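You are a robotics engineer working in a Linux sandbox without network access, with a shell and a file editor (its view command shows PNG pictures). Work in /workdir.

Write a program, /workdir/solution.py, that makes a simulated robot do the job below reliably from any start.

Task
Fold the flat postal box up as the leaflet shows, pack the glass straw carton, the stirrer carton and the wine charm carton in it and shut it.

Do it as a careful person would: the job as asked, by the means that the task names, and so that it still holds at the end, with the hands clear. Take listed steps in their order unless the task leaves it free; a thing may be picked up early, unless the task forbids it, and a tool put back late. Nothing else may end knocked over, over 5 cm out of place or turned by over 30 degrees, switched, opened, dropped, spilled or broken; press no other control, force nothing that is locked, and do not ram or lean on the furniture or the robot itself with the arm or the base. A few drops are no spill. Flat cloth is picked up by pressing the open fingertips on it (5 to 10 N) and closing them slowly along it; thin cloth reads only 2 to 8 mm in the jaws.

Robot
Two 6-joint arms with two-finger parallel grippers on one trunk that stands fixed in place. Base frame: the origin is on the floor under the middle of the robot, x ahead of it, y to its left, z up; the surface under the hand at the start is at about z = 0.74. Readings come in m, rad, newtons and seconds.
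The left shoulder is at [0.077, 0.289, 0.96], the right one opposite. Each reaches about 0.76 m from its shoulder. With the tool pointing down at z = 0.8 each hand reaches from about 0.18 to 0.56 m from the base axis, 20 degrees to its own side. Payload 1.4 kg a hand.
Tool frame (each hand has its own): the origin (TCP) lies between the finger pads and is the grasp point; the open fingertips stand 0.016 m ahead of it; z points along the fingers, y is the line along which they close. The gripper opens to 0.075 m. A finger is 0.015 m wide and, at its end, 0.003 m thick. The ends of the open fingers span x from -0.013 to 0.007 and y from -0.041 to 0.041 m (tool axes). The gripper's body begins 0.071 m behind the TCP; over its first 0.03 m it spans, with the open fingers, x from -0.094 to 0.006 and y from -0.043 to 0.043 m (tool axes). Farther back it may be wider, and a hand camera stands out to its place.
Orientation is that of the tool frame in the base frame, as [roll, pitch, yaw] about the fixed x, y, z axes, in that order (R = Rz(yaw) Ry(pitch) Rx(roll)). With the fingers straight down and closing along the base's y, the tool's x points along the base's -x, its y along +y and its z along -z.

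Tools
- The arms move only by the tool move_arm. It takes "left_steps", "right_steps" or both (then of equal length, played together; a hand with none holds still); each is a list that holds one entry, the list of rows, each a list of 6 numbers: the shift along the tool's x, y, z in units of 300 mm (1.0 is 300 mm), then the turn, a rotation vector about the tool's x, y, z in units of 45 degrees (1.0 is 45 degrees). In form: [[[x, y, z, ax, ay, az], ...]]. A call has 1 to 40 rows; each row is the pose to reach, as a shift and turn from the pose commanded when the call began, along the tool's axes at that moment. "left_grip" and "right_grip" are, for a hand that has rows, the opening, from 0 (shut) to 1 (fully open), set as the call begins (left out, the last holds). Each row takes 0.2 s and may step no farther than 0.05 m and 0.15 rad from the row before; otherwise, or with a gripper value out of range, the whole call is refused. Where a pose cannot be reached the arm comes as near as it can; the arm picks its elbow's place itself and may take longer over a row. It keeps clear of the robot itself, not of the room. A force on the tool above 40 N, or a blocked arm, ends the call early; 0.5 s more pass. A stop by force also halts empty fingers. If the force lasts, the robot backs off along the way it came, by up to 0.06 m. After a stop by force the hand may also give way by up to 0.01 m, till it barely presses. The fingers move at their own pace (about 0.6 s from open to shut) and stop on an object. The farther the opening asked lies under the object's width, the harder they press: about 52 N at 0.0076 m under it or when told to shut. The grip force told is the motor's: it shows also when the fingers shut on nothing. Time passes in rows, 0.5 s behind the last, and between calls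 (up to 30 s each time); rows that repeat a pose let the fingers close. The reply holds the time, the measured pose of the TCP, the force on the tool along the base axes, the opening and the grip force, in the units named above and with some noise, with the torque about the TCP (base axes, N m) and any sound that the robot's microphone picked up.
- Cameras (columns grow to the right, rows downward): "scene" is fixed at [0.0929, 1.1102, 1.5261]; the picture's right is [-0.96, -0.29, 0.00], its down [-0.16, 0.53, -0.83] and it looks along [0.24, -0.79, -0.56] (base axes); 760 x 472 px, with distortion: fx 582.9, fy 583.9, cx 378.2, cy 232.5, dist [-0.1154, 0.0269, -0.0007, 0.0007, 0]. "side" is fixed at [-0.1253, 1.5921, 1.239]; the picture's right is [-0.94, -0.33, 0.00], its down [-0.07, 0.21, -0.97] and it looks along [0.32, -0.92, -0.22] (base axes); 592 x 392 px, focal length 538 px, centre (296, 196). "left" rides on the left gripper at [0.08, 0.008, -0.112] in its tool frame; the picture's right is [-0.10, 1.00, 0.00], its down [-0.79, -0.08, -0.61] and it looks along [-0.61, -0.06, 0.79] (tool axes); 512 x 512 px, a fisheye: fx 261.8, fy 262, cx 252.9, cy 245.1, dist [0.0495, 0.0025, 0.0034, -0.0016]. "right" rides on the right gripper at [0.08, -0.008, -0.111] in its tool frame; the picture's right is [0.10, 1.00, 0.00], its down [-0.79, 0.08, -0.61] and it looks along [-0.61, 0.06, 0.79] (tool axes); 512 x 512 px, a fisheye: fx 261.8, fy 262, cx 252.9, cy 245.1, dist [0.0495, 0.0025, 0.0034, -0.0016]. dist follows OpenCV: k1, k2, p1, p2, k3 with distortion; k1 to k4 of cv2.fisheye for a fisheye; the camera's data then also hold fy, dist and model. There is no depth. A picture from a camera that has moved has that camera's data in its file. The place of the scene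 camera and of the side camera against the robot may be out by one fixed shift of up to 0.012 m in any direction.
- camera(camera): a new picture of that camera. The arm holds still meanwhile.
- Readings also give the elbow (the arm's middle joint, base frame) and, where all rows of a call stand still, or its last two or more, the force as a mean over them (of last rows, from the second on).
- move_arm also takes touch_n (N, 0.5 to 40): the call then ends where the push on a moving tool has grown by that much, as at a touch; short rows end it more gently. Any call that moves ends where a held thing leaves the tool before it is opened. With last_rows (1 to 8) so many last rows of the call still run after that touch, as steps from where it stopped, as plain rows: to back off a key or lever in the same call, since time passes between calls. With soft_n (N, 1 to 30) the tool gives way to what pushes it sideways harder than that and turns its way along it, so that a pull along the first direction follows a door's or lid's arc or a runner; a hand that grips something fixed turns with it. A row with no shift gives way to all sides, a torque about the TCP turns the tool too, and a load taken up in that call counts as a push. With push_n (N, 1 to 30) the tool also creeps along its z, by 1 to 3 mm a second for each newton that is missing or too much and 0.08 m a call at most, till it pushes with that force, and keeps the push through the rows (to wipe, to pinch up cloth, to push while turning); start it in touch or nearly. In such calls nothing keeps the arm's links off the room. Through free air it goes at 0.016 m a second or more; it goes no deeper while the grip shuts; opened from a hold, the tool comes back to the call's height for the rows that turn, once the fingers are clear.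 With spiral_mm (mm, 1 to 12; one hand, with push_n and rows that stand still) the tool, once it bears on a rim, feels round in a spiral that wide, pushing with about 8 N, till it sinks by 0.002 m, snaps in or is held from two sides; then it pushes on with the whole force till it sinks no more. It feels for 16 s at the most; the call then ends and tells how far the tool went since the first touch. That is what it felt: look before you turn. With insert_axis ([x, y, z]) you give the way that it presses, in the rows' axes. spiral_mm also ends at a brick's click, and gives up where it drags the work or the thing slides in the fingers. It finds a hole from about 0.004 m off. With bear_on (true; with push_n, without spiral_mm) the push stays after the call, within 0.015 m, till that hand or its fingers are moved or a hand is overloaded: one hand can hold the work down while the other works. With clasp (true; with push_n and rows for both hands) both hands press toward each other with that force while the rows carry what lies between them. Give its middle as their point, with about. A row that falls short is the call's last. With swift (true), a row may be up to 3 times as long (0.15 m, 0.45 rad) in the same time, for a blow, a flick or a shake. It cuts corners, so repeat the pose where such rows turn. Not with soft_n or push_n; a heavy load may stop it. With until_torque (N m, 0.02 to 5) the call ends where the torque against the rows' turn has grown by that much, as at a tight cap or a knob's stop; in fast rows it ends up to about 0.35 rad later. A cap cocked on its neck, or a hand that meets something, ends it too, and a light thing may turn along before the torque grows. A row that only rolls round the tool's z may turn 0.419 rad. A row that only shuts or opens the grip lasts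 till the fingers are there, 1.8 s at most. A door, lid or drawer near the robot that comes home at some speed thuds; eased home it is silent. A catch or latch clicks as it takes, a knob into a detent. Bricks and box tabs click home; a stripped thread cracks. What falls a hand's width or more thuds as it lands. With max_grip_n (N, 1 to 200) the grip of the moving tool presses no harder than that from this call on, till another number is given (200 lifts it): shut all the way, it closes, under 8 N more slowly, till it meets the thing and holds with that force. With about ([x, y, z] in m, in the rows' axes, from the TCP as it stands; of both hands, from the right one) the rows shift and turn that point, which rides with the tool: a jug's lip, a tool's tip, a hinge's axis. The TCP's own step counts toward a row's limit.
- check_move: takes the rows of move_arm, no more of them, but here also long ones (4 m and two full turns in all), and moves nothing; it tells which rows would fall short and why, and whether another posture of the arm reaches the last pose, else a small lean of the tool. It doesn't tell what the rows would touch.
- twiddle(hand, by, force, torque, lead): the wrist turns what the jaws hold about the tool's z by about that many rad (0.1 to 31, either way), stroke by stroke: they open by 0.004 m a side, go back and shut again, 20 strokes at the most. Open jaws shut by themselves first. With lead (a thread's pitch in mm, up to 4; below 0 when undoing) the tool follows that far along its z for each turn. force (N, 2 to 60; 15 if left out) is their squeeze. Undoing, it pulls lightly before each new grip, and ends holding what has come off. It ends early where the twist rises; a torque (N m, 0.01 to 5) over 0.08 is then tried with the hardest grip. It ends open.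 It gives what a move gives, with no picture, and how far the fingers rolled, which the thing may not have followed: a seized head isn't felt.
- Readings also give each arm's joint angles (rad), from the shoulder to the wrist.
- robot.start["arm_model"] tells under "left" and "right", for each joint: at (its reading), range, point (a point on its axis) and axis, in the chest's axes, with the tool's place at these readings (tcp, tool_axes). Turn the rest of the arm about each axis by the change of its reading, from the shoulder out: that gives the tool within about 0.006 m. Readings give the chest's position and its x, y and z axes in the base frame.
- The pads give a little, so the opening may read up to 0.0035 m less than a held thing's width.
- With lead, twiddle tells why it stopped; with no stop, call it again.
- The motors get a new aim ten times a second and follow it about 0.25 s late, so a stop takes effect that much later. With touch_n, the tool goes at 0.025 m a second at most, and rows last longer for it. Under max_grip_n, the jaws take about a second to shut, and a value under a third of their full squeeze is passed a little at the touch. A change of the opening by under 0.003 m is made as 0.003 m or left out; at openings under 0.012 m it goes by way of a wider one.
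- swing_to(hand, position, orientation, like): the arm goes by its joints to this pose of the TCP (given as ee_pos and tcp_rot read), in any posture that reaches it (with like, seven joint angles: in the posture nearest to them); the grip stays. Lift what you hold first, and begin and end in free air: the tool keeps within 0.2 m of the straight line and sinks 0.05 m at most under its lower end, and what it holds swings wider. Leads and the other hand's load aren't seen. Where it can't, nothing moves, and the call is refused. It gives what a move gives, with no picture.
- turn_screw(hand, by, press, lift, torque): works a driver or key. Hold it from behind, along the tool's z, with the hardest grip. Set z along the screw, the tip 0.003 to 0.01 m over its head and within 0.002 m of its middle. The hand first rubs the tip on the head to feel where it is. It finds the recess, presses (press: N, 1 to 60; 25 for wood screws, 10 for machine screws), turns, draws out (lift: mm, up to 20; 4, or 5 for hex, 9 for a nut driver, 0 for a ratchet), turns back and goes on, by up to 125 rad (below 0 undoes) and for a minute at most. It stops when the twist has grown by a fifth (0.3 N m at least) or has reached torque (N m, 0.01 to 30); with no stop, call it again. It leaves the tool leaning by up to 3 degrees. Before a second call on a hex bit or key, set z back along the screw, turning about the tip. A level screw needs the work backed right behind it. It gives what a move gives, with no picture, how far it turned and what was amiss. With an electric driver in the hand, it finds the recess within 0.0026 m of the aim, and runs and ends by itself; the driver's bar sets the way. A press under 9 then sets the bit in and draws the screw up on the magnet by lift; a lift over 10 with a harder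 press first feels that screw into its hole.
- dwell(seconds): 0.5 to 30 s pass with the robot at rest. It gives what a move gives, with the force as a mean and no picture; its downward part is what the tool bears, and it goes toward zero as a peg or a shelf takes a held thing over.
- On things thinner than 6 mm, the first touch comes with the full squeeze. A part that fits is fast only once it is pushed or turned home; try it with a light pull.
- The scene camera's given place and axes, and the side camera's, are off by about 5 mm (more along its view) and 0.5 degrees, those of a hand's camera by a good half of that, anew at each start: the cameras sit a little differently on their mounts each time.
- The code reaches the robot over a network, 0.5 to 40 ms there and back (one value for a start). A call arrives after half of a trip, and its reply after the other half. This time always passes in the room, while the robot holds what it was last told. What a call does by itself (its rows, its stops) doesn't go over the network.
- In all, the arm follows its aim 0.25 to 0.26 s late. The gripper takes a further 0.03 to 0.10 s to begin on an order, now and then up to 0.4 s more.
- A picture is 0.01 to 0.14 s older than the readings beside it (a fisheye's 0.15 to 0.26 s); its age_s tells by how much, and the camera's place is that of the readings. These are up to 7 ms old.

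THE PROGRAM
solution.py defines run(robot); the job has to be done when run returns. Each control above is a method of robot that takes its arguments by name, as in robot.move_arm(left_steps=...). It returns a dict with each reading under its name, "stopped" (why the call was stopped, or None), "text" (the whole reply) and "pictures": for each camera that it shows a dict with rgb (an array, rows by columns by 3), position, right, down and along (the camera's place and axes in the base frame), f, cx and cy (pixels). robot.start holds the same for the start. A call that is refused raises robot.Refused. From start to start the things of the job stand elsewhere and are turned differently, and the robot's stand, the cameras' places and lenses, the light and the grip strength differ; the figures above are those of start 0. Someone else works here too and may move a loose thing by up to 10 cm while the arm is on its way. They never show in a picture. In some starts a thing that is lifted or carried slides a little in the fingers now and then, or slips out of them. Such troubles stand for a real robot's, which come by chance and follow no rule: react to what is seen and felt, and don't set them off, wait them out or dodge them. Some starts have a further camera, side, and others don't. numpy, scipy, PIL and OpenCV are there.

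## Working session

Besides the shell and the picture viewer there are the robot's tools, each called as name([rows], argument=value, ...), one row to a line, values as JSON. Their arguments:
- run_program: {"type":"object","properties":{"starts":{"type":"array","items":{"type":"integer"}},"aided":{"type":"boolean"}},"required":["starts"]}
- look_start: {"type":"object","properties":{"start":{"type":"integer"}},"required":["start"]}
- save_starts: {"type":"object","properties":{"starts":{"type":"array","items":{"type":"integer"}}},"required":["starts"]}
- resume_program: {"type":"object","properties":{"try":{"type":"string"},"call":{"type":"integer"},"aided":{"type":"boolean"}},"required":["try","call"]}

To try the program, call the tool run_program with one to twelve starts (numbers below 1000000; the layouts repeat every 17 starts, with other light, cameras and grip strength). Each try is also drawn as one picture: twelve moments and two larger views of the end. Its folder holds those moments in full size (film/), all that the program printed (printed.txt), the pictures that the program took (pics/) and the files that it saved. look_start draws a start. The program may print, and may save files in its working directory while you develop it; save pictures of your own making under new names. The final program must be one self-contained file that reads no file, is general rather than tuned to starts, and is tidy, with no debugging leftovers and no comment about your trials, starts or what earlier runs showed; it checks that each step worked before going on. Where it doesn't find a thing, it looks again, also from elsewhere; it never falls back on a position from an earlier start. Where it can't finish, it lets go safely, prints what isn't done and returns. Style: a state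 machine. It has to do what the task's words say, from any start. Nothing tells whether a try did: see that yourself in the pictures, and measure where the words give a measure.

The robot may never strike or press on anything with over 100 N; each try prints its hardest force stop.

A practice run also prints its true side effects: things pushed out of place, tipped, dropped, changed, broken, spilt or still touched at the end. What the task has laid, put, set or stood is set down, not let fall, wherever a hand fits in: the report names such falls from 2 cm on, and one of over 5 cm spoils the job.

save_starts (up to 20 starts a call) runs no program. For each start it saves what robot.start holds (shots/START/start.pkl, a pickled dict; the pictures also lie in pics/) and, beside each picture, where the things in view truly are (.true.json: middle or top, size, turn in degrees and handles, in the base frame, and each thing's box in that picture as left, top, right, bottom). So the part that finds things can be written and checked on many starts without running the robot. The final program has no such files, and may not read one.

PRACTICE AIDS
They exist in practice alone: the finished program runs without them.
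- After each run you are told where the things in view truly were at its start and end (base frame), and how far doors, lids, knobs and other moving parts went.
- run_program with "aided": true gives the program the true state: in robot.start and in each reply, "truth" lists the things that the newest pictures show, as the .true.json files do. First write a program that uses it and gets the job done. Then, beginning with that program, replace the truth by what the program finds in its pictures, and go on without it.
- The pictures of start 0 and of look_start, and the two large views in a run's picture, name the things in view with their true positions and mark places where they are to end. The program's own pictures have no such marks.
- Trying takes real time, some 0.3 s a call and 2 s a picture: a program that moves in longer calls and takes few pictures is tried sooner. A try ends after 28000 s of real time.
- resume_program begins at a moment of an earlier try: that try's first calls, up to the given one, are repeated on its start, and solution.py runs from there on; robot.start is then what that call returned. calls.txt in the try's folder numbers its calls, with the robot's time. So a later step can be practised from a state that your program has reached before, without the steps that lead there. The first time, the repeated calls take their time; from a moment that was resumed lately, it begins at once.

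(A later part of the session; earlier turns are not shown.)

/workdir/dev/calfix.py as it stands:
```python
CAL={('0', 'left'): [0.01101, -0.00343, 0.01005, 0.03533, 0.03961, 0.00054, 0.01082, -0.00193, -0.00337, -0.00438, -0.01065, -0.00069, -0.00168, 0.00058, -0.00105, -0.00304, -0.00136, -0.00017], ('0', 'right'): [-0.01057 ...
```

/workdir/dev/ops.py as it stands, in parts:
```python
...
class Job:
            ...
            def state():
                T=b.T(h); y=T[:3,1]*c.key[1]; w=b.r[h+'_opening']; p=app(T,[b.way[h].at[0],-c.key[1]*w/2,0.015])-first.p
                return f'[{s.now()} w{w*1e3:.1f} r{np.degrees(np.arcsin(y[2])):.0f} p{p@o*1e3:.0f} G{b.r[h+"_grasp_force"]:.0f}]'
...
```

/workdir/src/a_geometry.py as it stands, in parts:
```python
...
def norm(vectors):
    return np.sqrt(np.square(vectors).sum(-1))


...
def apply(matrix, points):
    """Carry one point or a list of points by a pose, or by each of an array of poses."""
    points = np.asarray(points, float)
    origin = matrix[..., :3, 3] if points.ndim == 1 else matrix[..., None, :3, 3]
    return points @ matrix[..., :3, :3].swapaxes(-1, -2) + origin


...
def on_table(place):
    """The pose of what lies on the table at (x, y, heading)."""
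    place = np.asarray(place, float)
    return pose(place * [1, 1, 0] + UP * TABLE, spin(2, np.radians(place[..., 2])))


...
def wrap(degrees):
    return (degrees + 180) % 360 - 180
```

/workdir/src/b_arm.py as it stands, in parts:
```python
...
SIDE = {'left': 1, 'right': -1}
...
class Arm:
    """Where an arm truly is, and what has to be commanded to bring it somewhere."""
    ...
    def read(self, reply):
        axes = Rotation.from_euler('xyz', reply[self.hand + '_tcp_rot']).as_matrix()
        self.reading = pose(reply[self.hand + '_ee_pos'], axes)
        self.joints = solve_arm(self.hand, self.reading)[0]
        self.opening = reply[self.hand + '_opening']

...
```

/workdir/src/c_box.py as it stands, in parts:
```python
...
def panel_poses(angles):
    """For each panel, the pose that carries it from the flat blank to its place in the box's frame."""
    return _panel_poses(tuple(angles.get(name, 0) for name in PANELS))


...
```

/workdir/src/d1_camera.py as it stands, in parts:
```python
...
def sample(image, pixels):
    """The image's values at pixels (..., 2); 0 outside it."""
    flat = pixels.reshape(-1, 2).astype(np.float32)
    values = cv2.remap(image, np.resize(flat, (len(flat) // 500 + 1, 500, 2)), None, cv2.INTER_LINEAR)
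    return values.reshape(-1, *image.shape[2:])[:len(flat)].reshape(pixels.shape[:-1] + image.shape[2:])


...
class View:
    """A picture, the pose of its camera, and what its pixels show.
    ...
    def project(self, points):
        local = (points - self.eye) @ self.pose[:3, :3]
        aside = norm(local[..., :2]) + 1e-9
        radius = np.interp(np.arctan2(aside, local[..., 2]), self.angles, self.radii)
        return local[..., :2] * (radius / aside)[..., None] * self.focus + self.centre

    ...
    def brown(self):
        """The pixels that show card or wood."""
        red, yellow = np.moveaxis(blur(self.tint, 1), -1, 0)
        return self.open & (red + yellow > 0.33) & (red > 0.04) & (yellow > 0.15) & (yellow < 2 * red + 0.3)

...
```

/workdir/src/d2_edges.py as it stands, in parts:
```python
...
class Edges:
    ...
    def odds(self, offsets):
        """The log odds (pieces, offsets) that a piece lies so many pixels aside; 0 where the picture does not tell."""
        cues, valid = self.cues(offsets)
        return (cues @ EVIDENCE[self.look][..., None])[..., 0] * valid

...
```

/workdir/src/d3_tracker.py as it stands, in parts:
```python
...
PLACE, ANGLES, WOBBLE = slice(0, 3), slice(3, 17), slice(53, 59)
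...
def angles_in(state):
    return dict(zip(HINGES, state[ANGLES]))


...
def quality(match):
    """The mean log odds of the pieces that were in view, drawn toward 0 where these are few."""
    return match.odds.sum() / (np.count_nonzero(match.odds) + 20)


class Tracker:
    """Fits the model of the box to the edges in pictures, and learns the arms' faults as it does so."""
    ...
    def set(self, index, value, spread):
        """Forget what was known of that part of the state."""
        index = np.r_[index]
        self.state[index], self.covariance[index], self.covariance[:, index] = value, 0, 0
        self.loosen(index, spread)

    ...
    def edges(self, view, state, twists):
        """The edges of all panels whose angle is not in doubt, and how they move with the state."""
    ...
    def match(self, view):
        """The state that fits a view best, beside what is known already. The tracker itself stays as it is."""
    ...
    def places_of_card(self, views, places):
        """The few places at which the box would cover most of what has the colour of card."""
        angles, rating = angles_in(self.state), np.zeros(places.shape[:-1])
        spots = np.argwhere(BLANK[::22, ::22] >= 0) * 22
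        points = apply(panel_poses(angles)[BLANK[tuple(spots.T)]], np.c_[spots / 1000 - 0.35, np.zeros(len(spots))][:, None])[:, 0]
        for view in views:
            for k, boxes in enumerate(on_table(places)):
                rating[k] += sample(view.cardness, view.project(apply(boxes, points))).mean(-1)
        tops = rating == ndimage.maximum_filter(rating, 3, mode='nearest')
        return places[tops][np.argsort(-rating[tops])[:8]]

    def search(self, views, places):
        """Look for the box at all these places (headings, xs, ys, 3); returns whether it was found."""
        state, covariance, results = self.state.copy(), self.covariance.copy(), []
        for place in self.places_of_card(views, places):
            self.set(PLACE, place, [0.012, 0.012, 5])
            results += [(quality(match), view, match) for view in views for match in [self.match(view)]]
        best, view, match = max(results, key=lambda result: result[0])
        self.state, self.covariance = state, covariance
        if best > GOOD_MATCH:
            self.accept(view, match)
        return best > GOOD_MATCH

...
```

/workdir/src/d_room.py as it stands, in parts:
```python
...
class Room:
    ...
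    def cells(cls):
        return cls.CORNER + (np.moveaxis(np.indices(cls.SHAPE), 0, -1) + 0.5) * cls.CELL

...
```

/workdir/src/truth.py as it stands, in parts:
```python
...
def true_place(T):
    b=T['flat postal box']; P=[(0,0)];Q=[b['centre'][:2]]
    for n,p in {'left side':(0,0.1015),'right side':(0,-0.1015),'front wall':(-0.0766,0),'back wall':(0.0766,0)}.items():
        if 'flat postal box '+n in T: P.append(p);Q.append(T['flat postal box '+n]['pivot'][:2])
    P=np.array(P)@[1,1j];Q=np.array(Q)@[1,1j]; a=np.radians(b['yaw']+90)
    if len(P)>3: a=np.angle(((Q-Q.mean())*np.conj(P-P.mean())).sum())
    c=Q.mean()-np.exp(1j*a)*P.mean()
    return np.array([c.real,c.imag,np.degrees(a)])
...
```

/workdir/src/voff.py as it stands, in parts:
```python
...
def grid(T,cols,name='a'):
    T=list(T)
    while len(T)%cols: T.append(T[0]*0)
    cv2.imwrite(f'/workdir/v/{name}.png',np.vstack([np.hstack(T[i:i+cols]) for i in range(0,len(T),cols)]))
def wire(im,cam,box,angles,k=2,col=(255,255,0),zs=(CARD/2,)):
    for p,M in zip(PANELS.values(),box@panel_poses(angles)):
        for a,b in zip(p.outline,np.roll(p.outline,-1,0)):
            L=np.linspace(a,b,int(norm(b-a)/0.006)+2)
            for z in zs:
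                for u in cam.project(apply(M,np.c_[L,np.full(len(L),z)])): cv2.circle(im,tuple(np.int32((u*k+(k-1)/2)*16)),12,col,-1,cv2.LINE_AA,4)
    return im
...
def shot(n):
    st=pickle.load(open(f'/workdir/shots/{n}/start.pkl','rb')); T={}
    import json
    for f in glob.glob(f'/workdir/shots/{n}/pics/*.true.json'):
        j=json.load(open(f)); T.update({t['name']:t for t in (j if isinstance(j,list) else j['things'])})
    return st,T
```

View /workdir/v/a.png

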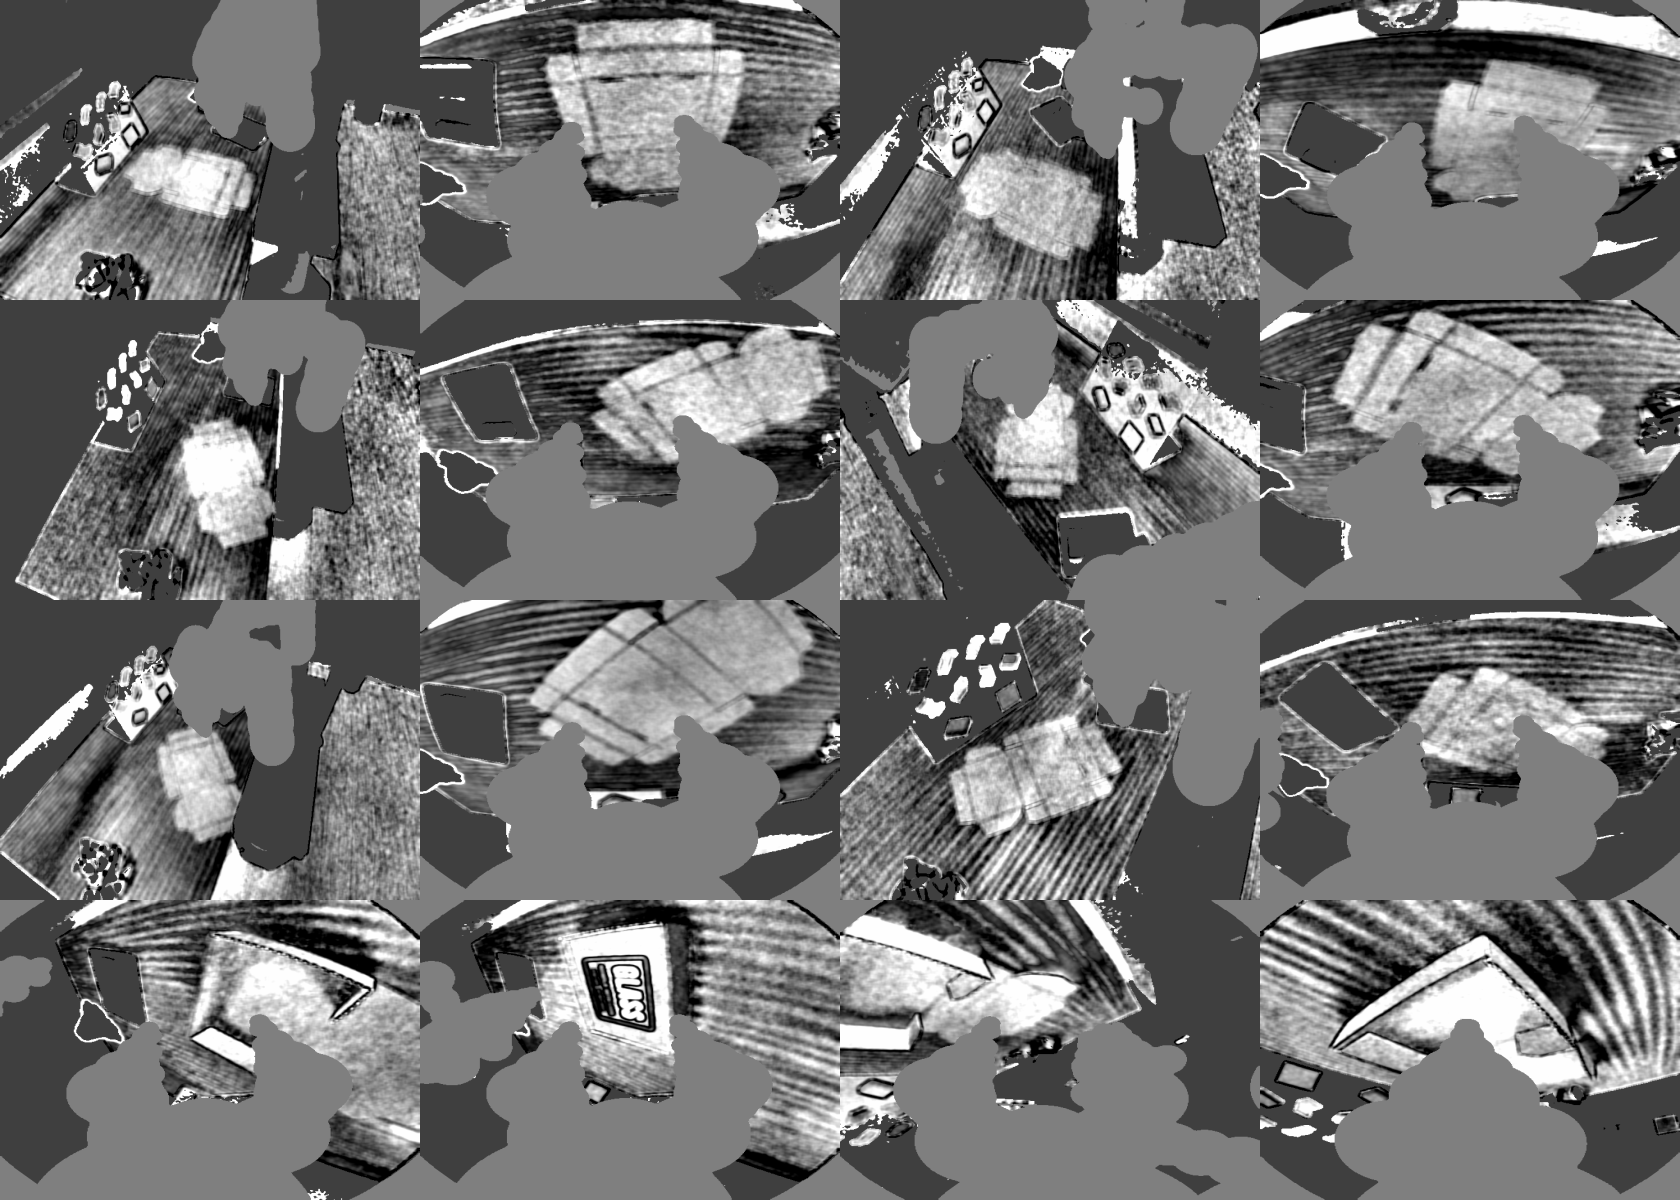

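```bash
cd /workdir/src; ls ../shots | tr '\n' ' '; cat > v8.py <<'EOF'
exec(open('/workdir/src/voff.py').read())
places=np.moveaxis(np.mgrid[-180:180:10,0.24:0.6:0.02,-0.2:0.5:0.02][[1,2,0]],0,-1)
for n in eval(sys.argv[1]):
    st,tr=shot(n); arms={h:Arm(h,st) for h in SIDE}; t=time.time()
    V={c:View(c,p,arms) for c,p in st['pictures'].items()}; tk=Tracker(arms); tp=true_place(tr)
    cand=tk.places_of_card([V['scene']],places); d=cand-tp; d[:,2]=wrap(d[:,2]); rank=np.argmin(norm(d*[100,100,0.2]))
    qs=[]
    for c in cand: tk.set(PLACE,c,[0.012,0.012,5]); qs.append(quality(tk.match(V['scene'])))
    ok=tk.search([V['scene']],places); e=tk.state[PLACE]-tp; e[2]=wrap(e[2]); q=[]
    for c in ('left','right','side'):
        if c in V:
            m=tk.match(V[c]); q.append(f'{c[0]} {quality(m):.2f}/{np.count_nonzero(m.odds)}')
    print(n,ok,'rank',rank,np.round(d[rank]*[1e3,1e3,1]),'q',np.round(qs,1),'err',np.round(e*[1e3,1e3,1],1),*q,'%.1fs'%(time.time()-t))
EOF
python3 v8.py "range(17)"
```

```text
0 1 10 11 12 13 14 15 16 2 3 4 5 6 7 8 9 0 True rank 0 [ 7. 14.  2.] q [ 1.2  0.2  0.2  0.2  0.1 -0.  -0.5 -0.1] err [-3.8 14.8  0.1] l 0.89/215 r 0.83/198 s 1.24/257 1.9s
1 True rank 0 [28. -4. -4.] q [ 1.3 -0.  -0.3 -0.4  0.  -0.2 -0.3 -0.4] err [ 4.4  8.5 -0.1] l 0.76/221 r 0.77/193 s 1.28/245 2.0s
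2 True rank 0 [11. 15. -1.] q [ 1.2  0.2  0.1 -0.1  0.1 -0.1 -0.3 -0.1] err [17.2  2.8  0.1] l 0.60/185 r 1.06/217 s 1.25/279 1.8s
3 True rank 0 [13. 13.  1.] q [ 0.9 -0.1 -0.1 -0.2 -0.6  0.2 -0.1 -0.2] err [12.7  5.6 -0.1] l 0.54/199 r 0.26/120 s 1.38/279 1.6s
4 True rank 2 [35.  7.  4.] q [ 0.   0.1  1.1  0.7 -0.2 -0.3  0.1 -0.5] err [25.6 11.9  0.6] l 0.48/214 r -0.08/108 s 0.92/276 1.8s
5 True rank 0 [-7. -6. -6.] q [ 0.8 -0.2 -0.4 -0.3  0.3  0.  -0.1  0.3] err [-11.1   7.1  -0.3] l 0.69/247 r 0.18/74 s 1.25/277 1.9s
6 True rank 1 [5. 9. 3.] q [-0.3  0.5 -0.3 -0.3 -0.4 -0.2 -0.4 -0.4] err [-4.9 -4.1 -0.1] l 0.75/238 r 0.23/100 s 1.13/279 2.0s
7 True rank 0 [18. 15.  4.] q [ 0.9 -0.1 -0.4 -0.5 -0.5 -0.3 -0.5  0.5] err [1.  2.1 0.1] l 0.63/181 r 0.28/202 s 0.90/278 1.9s
8 True rank 0 [-2. -2.  3.] q [ 1.1 -0.   0.2 -0.5 -0.4 -0.1 -0.1  0.1] err [-5.7  8.5 -0.2] l 0.63/198 r 0.57/147 s 1.31/279 1.8s
9 True rank 0 [-5. 18.  1.] q [ 0.9 -0.1 -0.5 -0.5 -0.5 -0.1 -0.6 -0. ] err [-20.7  13.1  -0.2] l 0.46/219 r 0.79/198 s 1.27/275 1.9s
10 False rank 2 [ 77. 120.  -3.] q [-0.6 -0.5 -0.2 -0.1 -0.2 -0.1 -0.4 -0.3] err [-162.8  -80.2 -172.6] l -0.56/175 r -0.39/60 s 0.01/119 1.8s
11 True rank 0 [-9.  2. -1.] q [ 0.6 -0.3 -0.2 -0.3 -0.5 -0.2  0.5  0.5] err [ 3.5 -5.5 -0.2] l 0.78/228 r 0.94/167 s 1.20/267 1.8s
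12 False rank 6 [-95.  36. -45.] q [-0.5 -0.2 -0.4 -0.5 -0.3 -0.5 -0.5 -0.4] err [-175.4 -323.8   25.1] l -0.31/152 r -0.60/117 s -0.19/131 1.9s
13 True rank 0 [ 2. 11.  1.] q [ 0.6 -0.  -0.1 -0.   0.  -0.3 -0.3  0.2] err [-19.5   3.8   0.7] l 0.59/217 r 0.56/181 s 1.64/279 1.7s
14 True rank 0 [-11.  10.  -2.] q [ 1.2 -0.  -0.4 -0.5 -0.2 -0.5 -0.5 -0.5] err [-5.8  3.9  0.7] l 0.53/196 r 0.58/148 s 1.15/277 2.1s
15 False rank 5 [ 37.  35. -13.] q [-0.1 -0.1 -0.6 -0.5  0.2  0.1 -0.6  0. ] err [ 177.    15.  -172.6] l -0.19/148 r 0.15/153 s 0.31/275 1.9s
16 True rank 0 [11. -7. -1.] q [ 1.1 -0.  -0.4 -0.2 -0.1  0.2 -0.1 -0.5] err [11.7 -6.8  0.2] l 0.74/231 r 0.25/70 s 1.06/256 1.9s
```

```bash
cd /workdir/src; cat > v9.py <<'EOF'
exec(open('/workdir/src/voff.py').read())
places=np.moveaxis(np.mgrid[-180:180:10,0.24:0.6:0.02,-0.2:0.5:0.02][[1,2,0]],0,-1); T=[]
for n in (10,12,15):
    st,tr=shot(n); arms={h:Arm(h,st) for h in SIDE}; v=View('scene',st['pictures']['scene'],arms); tk=Tracker(arms)
    im=cv2.cvtColor(np.uint8(127+127*v.cardness),cv2.COLOR_GRAY2BGR); c=tk.places_of_card([v],places)[0]
    wire(im,v,on_table(c),{},1,(0,0,255)); wire(im,v,on_table(true_place(tr)),{},1,(0,255,0)); T.append(cv2.resize(im,(570,354),interpolation=cv2.INTER_AREA))
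grid(T,3)
EOF
python3 v9.py
```

```text
(no output)
```

View /workdir/v/a.png

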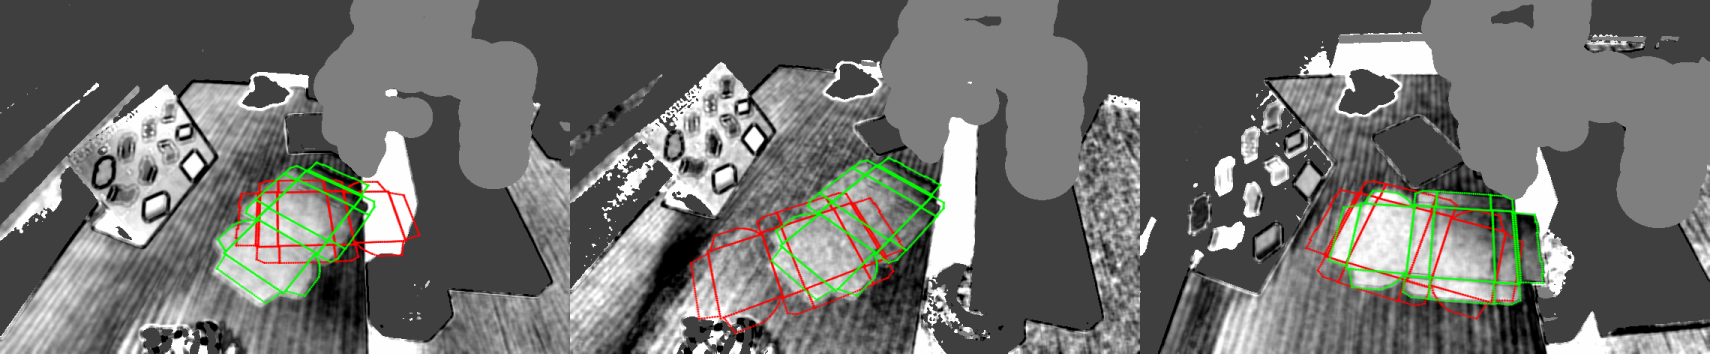

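```bash
cd /workdir/src; python3 - <<'EOF'
s=open('d1_camera.py').read()
s=s.replace("(yellow < 2 * red + 0.3)","(yellow < red + 0.32)")
open('d1_camera.py','w').write(s)
s=open('d3_tracker.py').read()
i=s.index("        angles, rating = angles_in"); j=s.index("        tops = ")
s=s[:i]+'''        cells = np.argwhere(BLANK[::30, ::30] >= 0) * 30
        flat = np.c_[cells / 1000 - 0.35, np.zeros(len(cells))]
        card = apply(panel_poses(angles_in(self.state))[BLANK[tuple(cells.T)]], flat[:, None])[:, 0]
        wood = np.mgrid[-0.3:0.4:0.025, -0.25:0.25:0.025, :1].reshape(3, -1).T
        wood = wood[np.abs(cdist(wood[:, :2], card[:, :2]).min(1) - 0.04) < 0.012]
        weights = np.r_[np.full(len(card), 1 / len(card)), np.full(len(wood), -1 / len(wood))]
        rating = np.zeros(places.shape[:-1])
        for view, k in product(views, range(len(places))):
            rating[k] += sample(view.cardness, view.project(apply(on_table(places[k]), np.vstack([card, wood])))) @ weights
'''+s[j:]
open('d3_tracker.py','w').write(s)
EOF
python3 v8.py "range(17)" | cut -c1-150
```

```text
0 True rank 1 [ 7. 14.  2.] q [ 0.2  1.2  0.2  0.2  0.4 -0.5  0.3  0.8] err [5.7 8.1 0.2] l 0.89/215 r 0.83/198 s 1.24/257 2.4s
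1 True rank 1 [ 8. -4.  6.] q [-0.   1.3 -0.2 -0.5  0.2 -0.6 -0.5 -0.5] err [-4.1  0.8 -0.2] l 0.76/221 r 0.77/193 s 1.29/245 2.6s
2 True rank 0 [-9. 15. -1.] q [ 1.2  0.1  0.2  0.1 -0.5 -0.5  0.5 -0.6] err [-1.  10.2 -0.2] l 0.60/185 r 1.06/217 s 1.25/279 2.4s
3 True rank 0 [13. 13.  1.] q [ 0.9 -0.1 -0.1  0.  -0.5 -0.6  0.2 -0.6] err [ 4.3 13.1 -0.2] l 0.54/199 r -0.01/67 s 1.39/279 2.3s
4 True rank 1 [15.  7.  4.] q [ 0.1  1.1  0.1  0.8 -0.4  0.2  0.8  0.1] err [35.3  4.   0.7] l 0.48/215 r -0.03/144 s 0.92/276 2.2s
5 True rank 0 [-7. -6. -6.] q [ 0.8 -0.2 -0.5 -0.5 -0.4 -0.  -0.3 -0.3] err [-10.9  -0.7  -0.2] l 0.69/247 r 0.19/74 s 1.25/277 2.2s
6 True rank 1 [-15. -11.   3.] q [-0.3  0.5 -0.6 -0.3 -0.5 -0.5 -0.4  0. ] err [  6.  -14.5  -0.3] l 0.75/238 r -0.06/131 s 1.13/279 2.3s
7 True rank 0 [-22.  -5.   4.] q [ 0.9 -0.1 -0.3 -0.4 -0.4 -0.4 -0.4 -0.5] err [-7.8  9.4 -0.1] l 0.63/181 r 0.29/203 s 0.90/278 2.3s
8 True rank 1 [-22. -22.   3.] q [-0.   1.1  0.1 -0.5 -0.3 -0.4 -0.4 -0.4] err [-16.2   7.9  -0.4] l 0.63/198 r 0.57/147 s 1.31/279 2.3s
9 True rank 0 [-25.  18.   1.] q [ 0.9 -0.1 -0.5 -0.6 -0.5 -0.6 -0.6  0.3] err [ 5.2 15.8  0.4] l 0.46/219 r 0.79/198 s 1.27/275 2.2s
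10 False rank 1 [37. 20.  7.] q [-0.1  1.   0.  -0.2 -0.2 -0.3 -0.3 -0.2] err [-242.8 -300.2   27.4] l 0.30/83 r 0.63/63 s 0.80/93 2.1s
11 True rank 0 [11.  2. -1.] q [ 0.6 -0.3  0.2 -0.3 -0.3 -0.4 -0.3 -0.4] err [-5.1  2.1 -0.2] l 0.77/228 r 0.94/167 s 1.20/267 2.1s
12 True rank 0 [ 5. -4.  5.] q [ 1.1 -0.1 -0.5  0.3 -0.5 -0.3  0.1 -0.4] err [ 6.  -2.8  0.4] l 0.92/203 r 0.57/235 s 0.53/231 2.2s
13 True rank 0 [ 2. 11.  1.] q [ 0.6 -0.   0.1 -0.1 -0.4  0.6 -0.4  0.6] err [-16.4  27.7   1. ] l 0.58/217 r 0.57/182 s 1.64/279 2.2s
14 True rank 1 [-11. -10.  -2.] q [-0.   1.2 -0.6 -0.6 -0.6 -0.6  0.  -0.1] err [-6.6 -4.1  0.6] l 0.53/196 r 0.58/148 s 1.15/277 2.6s
15 False rank 1 [ 57.  15. -13.] q [-0.1  0.1 -0.5 -0.1  0.   0.1 -0.5 -0.2] err [177.   35.  -92.6] l -0.23/104 r -0.44/111 s 0.08/249 2.4s
16 True rank 1 [-9. -7. -1.] q [-0.   1.1 -0.4  0.  -0.1  0.6 -0.6 -0.2] err [ 2.6 -6.8  0. ] l 0.75/231 r 0.50/62 s 1.06/256 2.3s
```

save_starts(starts=[100,101,102,103,104,105,106,107,108,109,110,111,112,113,114,115,116,117,118,119])

```text
shots/100: start.pkl, pics/000_scene.true.json, pics/000_right.true.json, pics/000_left.true.json, pics/000_side.true.json
shots/101: start.pkl, pics/000_scene.true.json, pics/000_right.true.json, pics/000_left.true.json, pics/000_side.true.json
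shots/102: start.pkl, pics/000_scene.true.json, pics/000_right.true.json, pics/000_left.true.json, pics/000_side.true.json
shots/103: start.pkl, pics/000_scene.true.json, pics/000_right.true.json, pics/000_left.true.json, pics/000_side.true.json
shots/104: start.pkl, pics/000_scene.true.json, pics/000_right.true.json, pics/000_left.true.json, pics/000_side.true.json
shots/105: start.pkl, pics/000_scene.true.json, pics/000_right.true.json, pics/000_left.true.json, pics/000_side.true.json
shots/106: start.pkl, pics/000_scene.true.json, pics/000_right.true.json, pics/000_left.true.json, pics/000_side.true.json
shots/107: start.pkl, pics/000_scene.true.json, pics/000_right.true.json, pics/000_left.true.json, pics/000_side.true.json
shots/108: start.pkl, pics/000_scene.true.json, pics/000_right.true.json, pics/000_left.true.json, pics/000_side.true.json
shots/109: start.pkl, pics/000_scene.true.json, pics/000_right.true.json, pics/000_left.true.json, pics/000_side.true.json
shots/110: start.pkl, pics/000_scene.true.json, pics/000_right.true.json, pics/000_left.true.json, pics/000_side.true.json
shots/111: start.pkl, pics/000_scene.true.json, pics/000_right.true.json, pics/000_left.true.json, pics/000_side.true.json
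shots/112: start.pkl, pics/000_scene.true.json, pics/000_right.true.json, pics/000_left.true.json, pics/000_side.true.json
shots/113: start.pkl, pics/000_scene.true.json, pics/000_right.true.json, pics/000_left.true.json, pics/000_side.true.json
shots/114: start.pkl, pics/000_scene.true.json, pics/000_right.true.json, pics/000_left.true.json, pics/000_side.true.json
shots/115: start.pkl, pics/000_scene.true.json, pics/000_right.true.json, pics/000_left.true.json, pics/000_side.true.json
shots/116: start.pkl, pics/000_scene.true.json, pics/000_right.true.json, pics/000_left.true.json, pics/000_side.true.json
shots/117: start.pkl, pics/000_scene.true.json, pics/000_right.true.json, pics/000_left.true.json, pics/000_side.true.json
shots/118: start.pkl, pics/000_scene.true.json, pics/000_right.true.json, pics/000_left.true.json, pics/000_side.true.json
shots/119: start.pkl, pics/000_scene.true.json, pics/000_right.true.json, pics/000_left.true.json, pics/000_side.true.json
```

```bash
cd /workdir/src; sed -i 's/self.set(PLACE, place, \[0.012, 0.012, 5\])/self.set(PLACE, place, [0.025, 0.025, 6])/' d3_tracker.py; cat > v8.py <<'EOF'
exec(open('/workdir/src/voff.py').read())
places=np.moveaxis(np.mgrid[-180:180:10,0.24:0.6:0.02,-0.2:0.5:0.02][[1,2,0]],0,-1)
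for n in eval(sys.argv[1]):
    st,tr=shot(n); arms={h:Arm(h,st) for h in SIDE}; t=time.time()
    V={c:View(c,p,arms) for c,p in st['pictures'].items()}; tk=Tracker(arms); tp=true_place(tr); out=[]
    for cams in (['scene'],['scene','left','right'],list(V)):
        cand=tk.places_of_card([V[c] for c in cams],places); d=cand-tp; d[:,2]=wrap(d[:,2]); rank=np.argmin(norm(d*[100,100,0.2])); out.append(f'{rank}:{norm(d[rank,:2])*1e3:.0f}/{d[rank,2]:.0f}')
    for c in V:
        qs=[]
        for k in (rank,rank,rank,1-min(rank,1),2): tk.set(PLACE,cand[k],[0.025,0.025,6]); qs.append(quality(tk.match(V[c])))
        out.append(c[:2]+' '+' '.join('%.1f'%q for q in qs[:3])+' (%.1f)'%max(qs[3:]))
    print(n,' | '.join(out))
EOF
python3 v8.py "range(17)" > /tmp/a.txt & python3 v8.py "range(100,120)" > /tmp/b.txt; wait; cat /tmp/a.txt /tmp/b.txt
```

```text
0 1:16/2 | 0:15/2 | 0:15/2 | sc 1.2 1.2 1.2 (0.2) | ri 0.8 0.8 0.8 (-0.0) | le 0.9 0.9 0.9 (0.0) | si 1.2 1.2 1.2 (0.8)
1 1:9/6 | 1:9/6 | 0:9/6 | sc 1.3 1.3 1.3 (-0.0) | ri 0.8 0.8 0.8 (0.0) | le 0.8 0.8 0.8 (0.0) | si 1.3 1.3 1.3 (0.5)
2 0:18/-1 | 0:12/-1 | 0:12/-1 | sc 1.2 1.2 1.2 (0.1) | ri 1.1 1.1 1.1 (0.1) | le 0.6 0.6 0.6 (-0.1) | si 1.2 1.2 1.2 (0.5)
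3 0:18/1 | 0:10/1 | 0:10/1 | sc 0.9 0.9 0.9 (-0.1) | ri 0.3 0.2 0.2 (0.3) | le 0.5 0.5 0.5 (0.1) | si 1.4 1.4 1.4 (0.4)
4 1:16/4 | 1:35/4 | 1:35/4 | sc 1.1 1.1 1.1 (0.0) | ri -0.1 0.0 0.0 (0.1) | le 0.5 0.5 0.5 (-0.4) | si 0.9 0.9 0.9 (0.2)
5 0:9/-6 | 0:9/-6 | 0:9/-6 | sc 0.8 0.8 0.8 (-0.2) | ri 0.2 0.2 0.2 (0.1) | le 0.7 0.7 0.7 (-0.1) | si 1.2 1.2 1.2 (0.4)
6 1:19/3 | 1:12/3 | 1:12/3 | sc 0.5 0.5 0.5 (-0.4) | ri -0.1 -0.3 -0.3 (-0.1) | le 0.7 0.7 0.7 (-0.1) | si 1.1 1.1 1.1 (0.1)
7 0:23/4 | 0:23/4 | 0:23/4 | sc 0.9 0.9 0.9 (-0.1) | ri 0.1 0.1 0.3 (-0.0) | le 0.6 0.6 0.6 (-0.2) | si 0.9 0.9 0.9 (0.1)
8 1:31/3 | 0:22/3 | 0:22/3 | sc 1.1 1.1 1.1 (-0.0) | ri 0.6 0.6 0.6 (-0.1) | le 0.6 0.6 0.6 (-0.0) | si 1.3 1.3 1.3 (0.5)
9 0:30/1 | 0:18/1 | 0:18/1 | sc 0.9 0.9 0.9 (-0.1) | ri 0.8 0.8 0.8 (-0.2) | le 0.5 0.5 0.5 (-0.2) | si 1.3 1.3 1.3 (0.1)
10 1:42/7 | 3:54/-3 | 1:27/7 | sc 1.0 1.0 1.0 (1.0) | ri -0.1 -0.1 0.2 (0.1) | le 0.5 0.5 0.5 (-0.3) | si 1.3 1.3 1.3 (0.4)
11 0:11/-1 | 1:11/-1 | 1:21/-1 | sc 0.6 0.6 0.6 (-0.2) | ri 0.9 0.9 0.9 (0.1) | le 0.8 0.8 0.8 (-0.2) | si 1.2 1.2 1.2 (0.4)
12 0:6/5 | 0:6/5 | 1:6/5 | sc 1.1 1.1 1.1 (0.3) | ri 0.6 0.6 0.6 (0.1) | le 0.9 0.9 0.9 (-0.2) | si 0.5 0.5 0.5 (0.2)
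13 0:11/1 | 1:11/1 | 0:11/1 | sc 0.6 0.6 0.6 (0.2) | ri 0.6 0.6 0.6 (0.1) | le 0.6 0.6 0.6 (-0.1) | si 1.6 1.6 1.6 (0.4)
14 1:15/-2 | 1:15/-2 | 0:15/-2 | sc 1.2 1.2 1.2 (0.1) | ri 0.6 0.6 0.6 (-0.1) | le 0.5 0.5 0.5 (-0.0) | si 1.1 1.1 1.1 (0.2)
15 1:59/-13 | 1:18/-3 | 0:57/7 | sc 0.2 1.3 1.3 (0.0) | ri 0.3 0.2 0.1 (0.2) | le -0.2 -0.2 -0.2 (-0.2) | si 1.4 1.4 1.4 (0.3)
16 1:12/-1 | 0:12/-1 | 1:12/-1 | sc 1.1 1.1 1.1 (-0.0) | ri 0.3 0.3 0.3 (0.4) | le 0.7 0.7 0.7 (-0.2) | si 1.1 1.1 1.1 (0.4)
100 0:27/-3 | 3:18/7 | 3:18/7 | sc 0.6 0.6 0.6 (0.6) | ri 0.1 0.1 0.1 (0.1) | le 0.7 0.7 0.7 (0.8) | si 1.2 1.2 1.2 (1.2)
101 0:17/-1 | 2:14/-1 | 1:14/-1 | sc 1.3 1.3 1.3 (0.5) | ri 0.4 0.4 0.4 (0.9) | le 0.9 0.9 0.9 (0.9) | si 1.1 1.1 1.1 (1.1)
102 0:20/2 | 0:15/2 | 0:15/2 | sc 1.5 1.5 1.5 (0.2) | ri 1.0 1.0 1.0 (0.2) | le 0.3 0.3 0.3 (-0.1) | si 1.2 1.2 1.2 (0.8)
103 1:20/-4 | 0:9/-4 | 0:13/-4 | sc 0.8 0.8 0.8 (-0.1) | ri 0.8 0.8 0.8 (0.0) | le 0.8 0.8 0.8 (-0.1) | si 1.6 1.6 1.6 (0.4)
104 1:28/9 | 6:127/-41 | 1:47/9 | sc 0.9 0.3 0.9 (0.0) | ri 0.5 0.6 0.5 (0.3) | le 0.2 0.2 0.2 (0.2) | si 1.3 1.3 1.3 (0.3)
105 0:42/11 | 0:14/11 | 0:28/11 | sc 0.7 0.7 0.7 (-0.0) | ri 0.3 0.3 0.3 (0.5) | le 0.7 -0.0 -0.0 (0.1) | si 1.7 1.7 1.7 (0.3)
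106 1:16/-6 | 1:16/4 | 1:16/4 | sc 1.0 1.0 1.0 (1.0) | ri 0.9 0.9 0.9 (0.2) | le 0.6 0.6 0.6 (-0.2) | si 0.6 0.6 0.6 (0.6)
107 0:29/-6 | 0:9/-16 | 0:14/4 | sc 0.6 0.6 0.6 (-0.1) | ri 1.2 1.2 1.2 (0.0) | le 0.5 0.5 0.5 (-0.1) | si 1.0 1.0 1.0 (0.2)
108 0:12/3 | 1:12/3 | 1:12/3 | sc 0.9 0.9 0.9 (-0.1) | ri 0.0 0.0 0.0 (-0.1) | le 0.6 0.6 0.6 (-0.2) | si 1.5 1.5 1.5 (0.5)
109 0:23/4 | 0:23/4 | 0:23/4 | sc 1.1 1.1 1.1 (-0.0) | ri 0.5 0.5 0.5 (-0.1) | le -0.1 -0.1 -0.1 (-0.4) | si 1.3 1.3 1.3 (0.3)
110 1:3/3 | 1:3/-7 | 1:22/3 | sc 0.9 0.9 0.9 (0.5) | ri 0.6 0.6 0.6 (0.3) | le 0.5 0.5 0.5 (0.2) | si 1.4 1.4 1.4 (0.7)
111 1:16/1 | 1:5/1 | 1:5/1 | sc 0.7 0.7 0.7 (-0.1) | ri 0.6 0.6 0.6 (-0.1) | le 0.9 0.9 0.9 (0.0) | si 1.3 1.3 1.3 (0.2)
112 1:17/7 | 1:42/17 | 1:42/17 | sc 0.9 0.9 0.9 (-0.0) | ri 0.1 0.1 0.1 (-0.1) | le -0.4 -0.5 -0.3 (-0.3) | si 1.1 1.1 1.1 (0.4)
113 0:10/-1 | 0:21/-1 | 0:21/-1 | sc 0.7 0.7 0.7 (0.0) | ri 0.2 0.2 0.1 (-0.1) | le 0.6 0.6 0.6 (-0.1) | si 1.4 1.4 1.4 (0.0)
114 1:25/5 | 0:25/5 | 1:25/5 | sc 0.9 0.9 0.9 (-0.1) | ri 0.6 0.6 0.6 (-0.0) | le 0.2 0.2 0.2 (-0.2) | si 1.1 1.1 1.1 (0.2)
115 0:21/1 | 2:36/-9 | 2:11/-9 | sc 0.6 0.6 0.6 (0.6) | ri 0.6 0.6 0.6 (0.6) | le 0.5 0.5 0.5 (0.5) | si 1.4 1.4 1.4 (1.4)
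116 1:15/-2 | 1:14/8 | 1:14/-2 | sc 1.0 1.0 1.0 (0.5) | ri 0.8 0.8 0.8 (0.3) | le 0.6 0.6 0.6 (-0.0) | si 1.1 1.1 1.1 (0.6)
117 4:40/17 | 7:51/-13 | 2:40/17 | sc 1.3 0.1 1.3 (1.3) | ri 0.2 0.2 0.2 (0.2) | le 0.7 0.7 0.7 (0.7) | si 1.6 1.6 1.6 (1.6)
118 1:12/-1 | 1:12/-1 | 1:12/-1 | sc 0.7 0.7 0.7 (-0.0) | ri 0.3 0.3 0.3 (0.4) | le 0.7 0.7 0.7 (0.0) | si 1.2 1.2 1.2 (0.2)
119 0:15/2 | 0:9/2 | 0:15/2 | sc 1.6 1.6 1.6 (0.2) | ri 1.0 1.0 1.0 (0.1) | le 0.9 0.9 0.9 (0.1) | si 1.2 1.2 1.2 (0.4)
```

```bash
cd /workdir/src; cat >> voff.py <<'EOF'
def drawn(v,edges,odds,k=2):
    im=cv2.resize(np.uint8(np.clip(v.rgb-4,0,255))[...,::-1],None,fx=k,fy=k,interpolation=cv2.INTER_CUBIC)
    for p,o in zip(edges.pixel,odds):
        if o: cv2.circle(im,tuple(np.int32((p*k+(k-1)/2)*16)),26,(0,255,0) if o>0.7 else (0,255,255) if o>-0.3 else (0,0,255),-1,cv2.LINE_AA,4)
    return im
EOF
cat > v9.py <<'EOF'
exec(open('/workdir/src/voff.py').read())
T=[]
for n,c in ((102,'left'),(104,'left'),(109,'left'),(112,'left'),(113,'right'),(114,'left')):
    st,tr=shot(n); arms={h:Arm(h,st) for h in SIDE}; v=View(c,st['pictures'][c],arms); tk=Tracker(arms); tk.set(PLACE,true_place(tr),[0.002,0.002,0.2]); m=tk.match(v)
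    print(n,'%.2f'%quality(m),[(int((k:=(m.edges.look==l)&(m.odds!=0)).sum()),round(float(m.odds[k].mean()),1)) for l in (0,1,2,4)])
    T.append(cv2.resize(drawn(v,m.edges,m.odds)[:700,:],None,fx=0.6,fy=0.6,interpolation=cv2.INTER_AREA))
grid(T,3)
EOF
python3 v9.py 2>/dev/null
```

```text
102 0.30 [(10, 0.2), (28, -0.1), (103, 0.5), (83, 0.2)]
104 0.80 [(10, 0.7), (28, 0.7), (100, 0.9), (52, 0.9)]
109 0.41 [(18, 1.1), (25, 0.3), (75, 0.7), (45, -0.1)]
112 0.55 [(14, 0.7), (28, 0.7), (80, 0.7), (68, 0.4)]
113 -0.10 [(33, -0.8), (21, 0.2), (53, 0.4), (14, -0.9)]
114 0.24 [(27, 0.1), (28, 0.1), (97, 0.5), (49, -0.0)]
```

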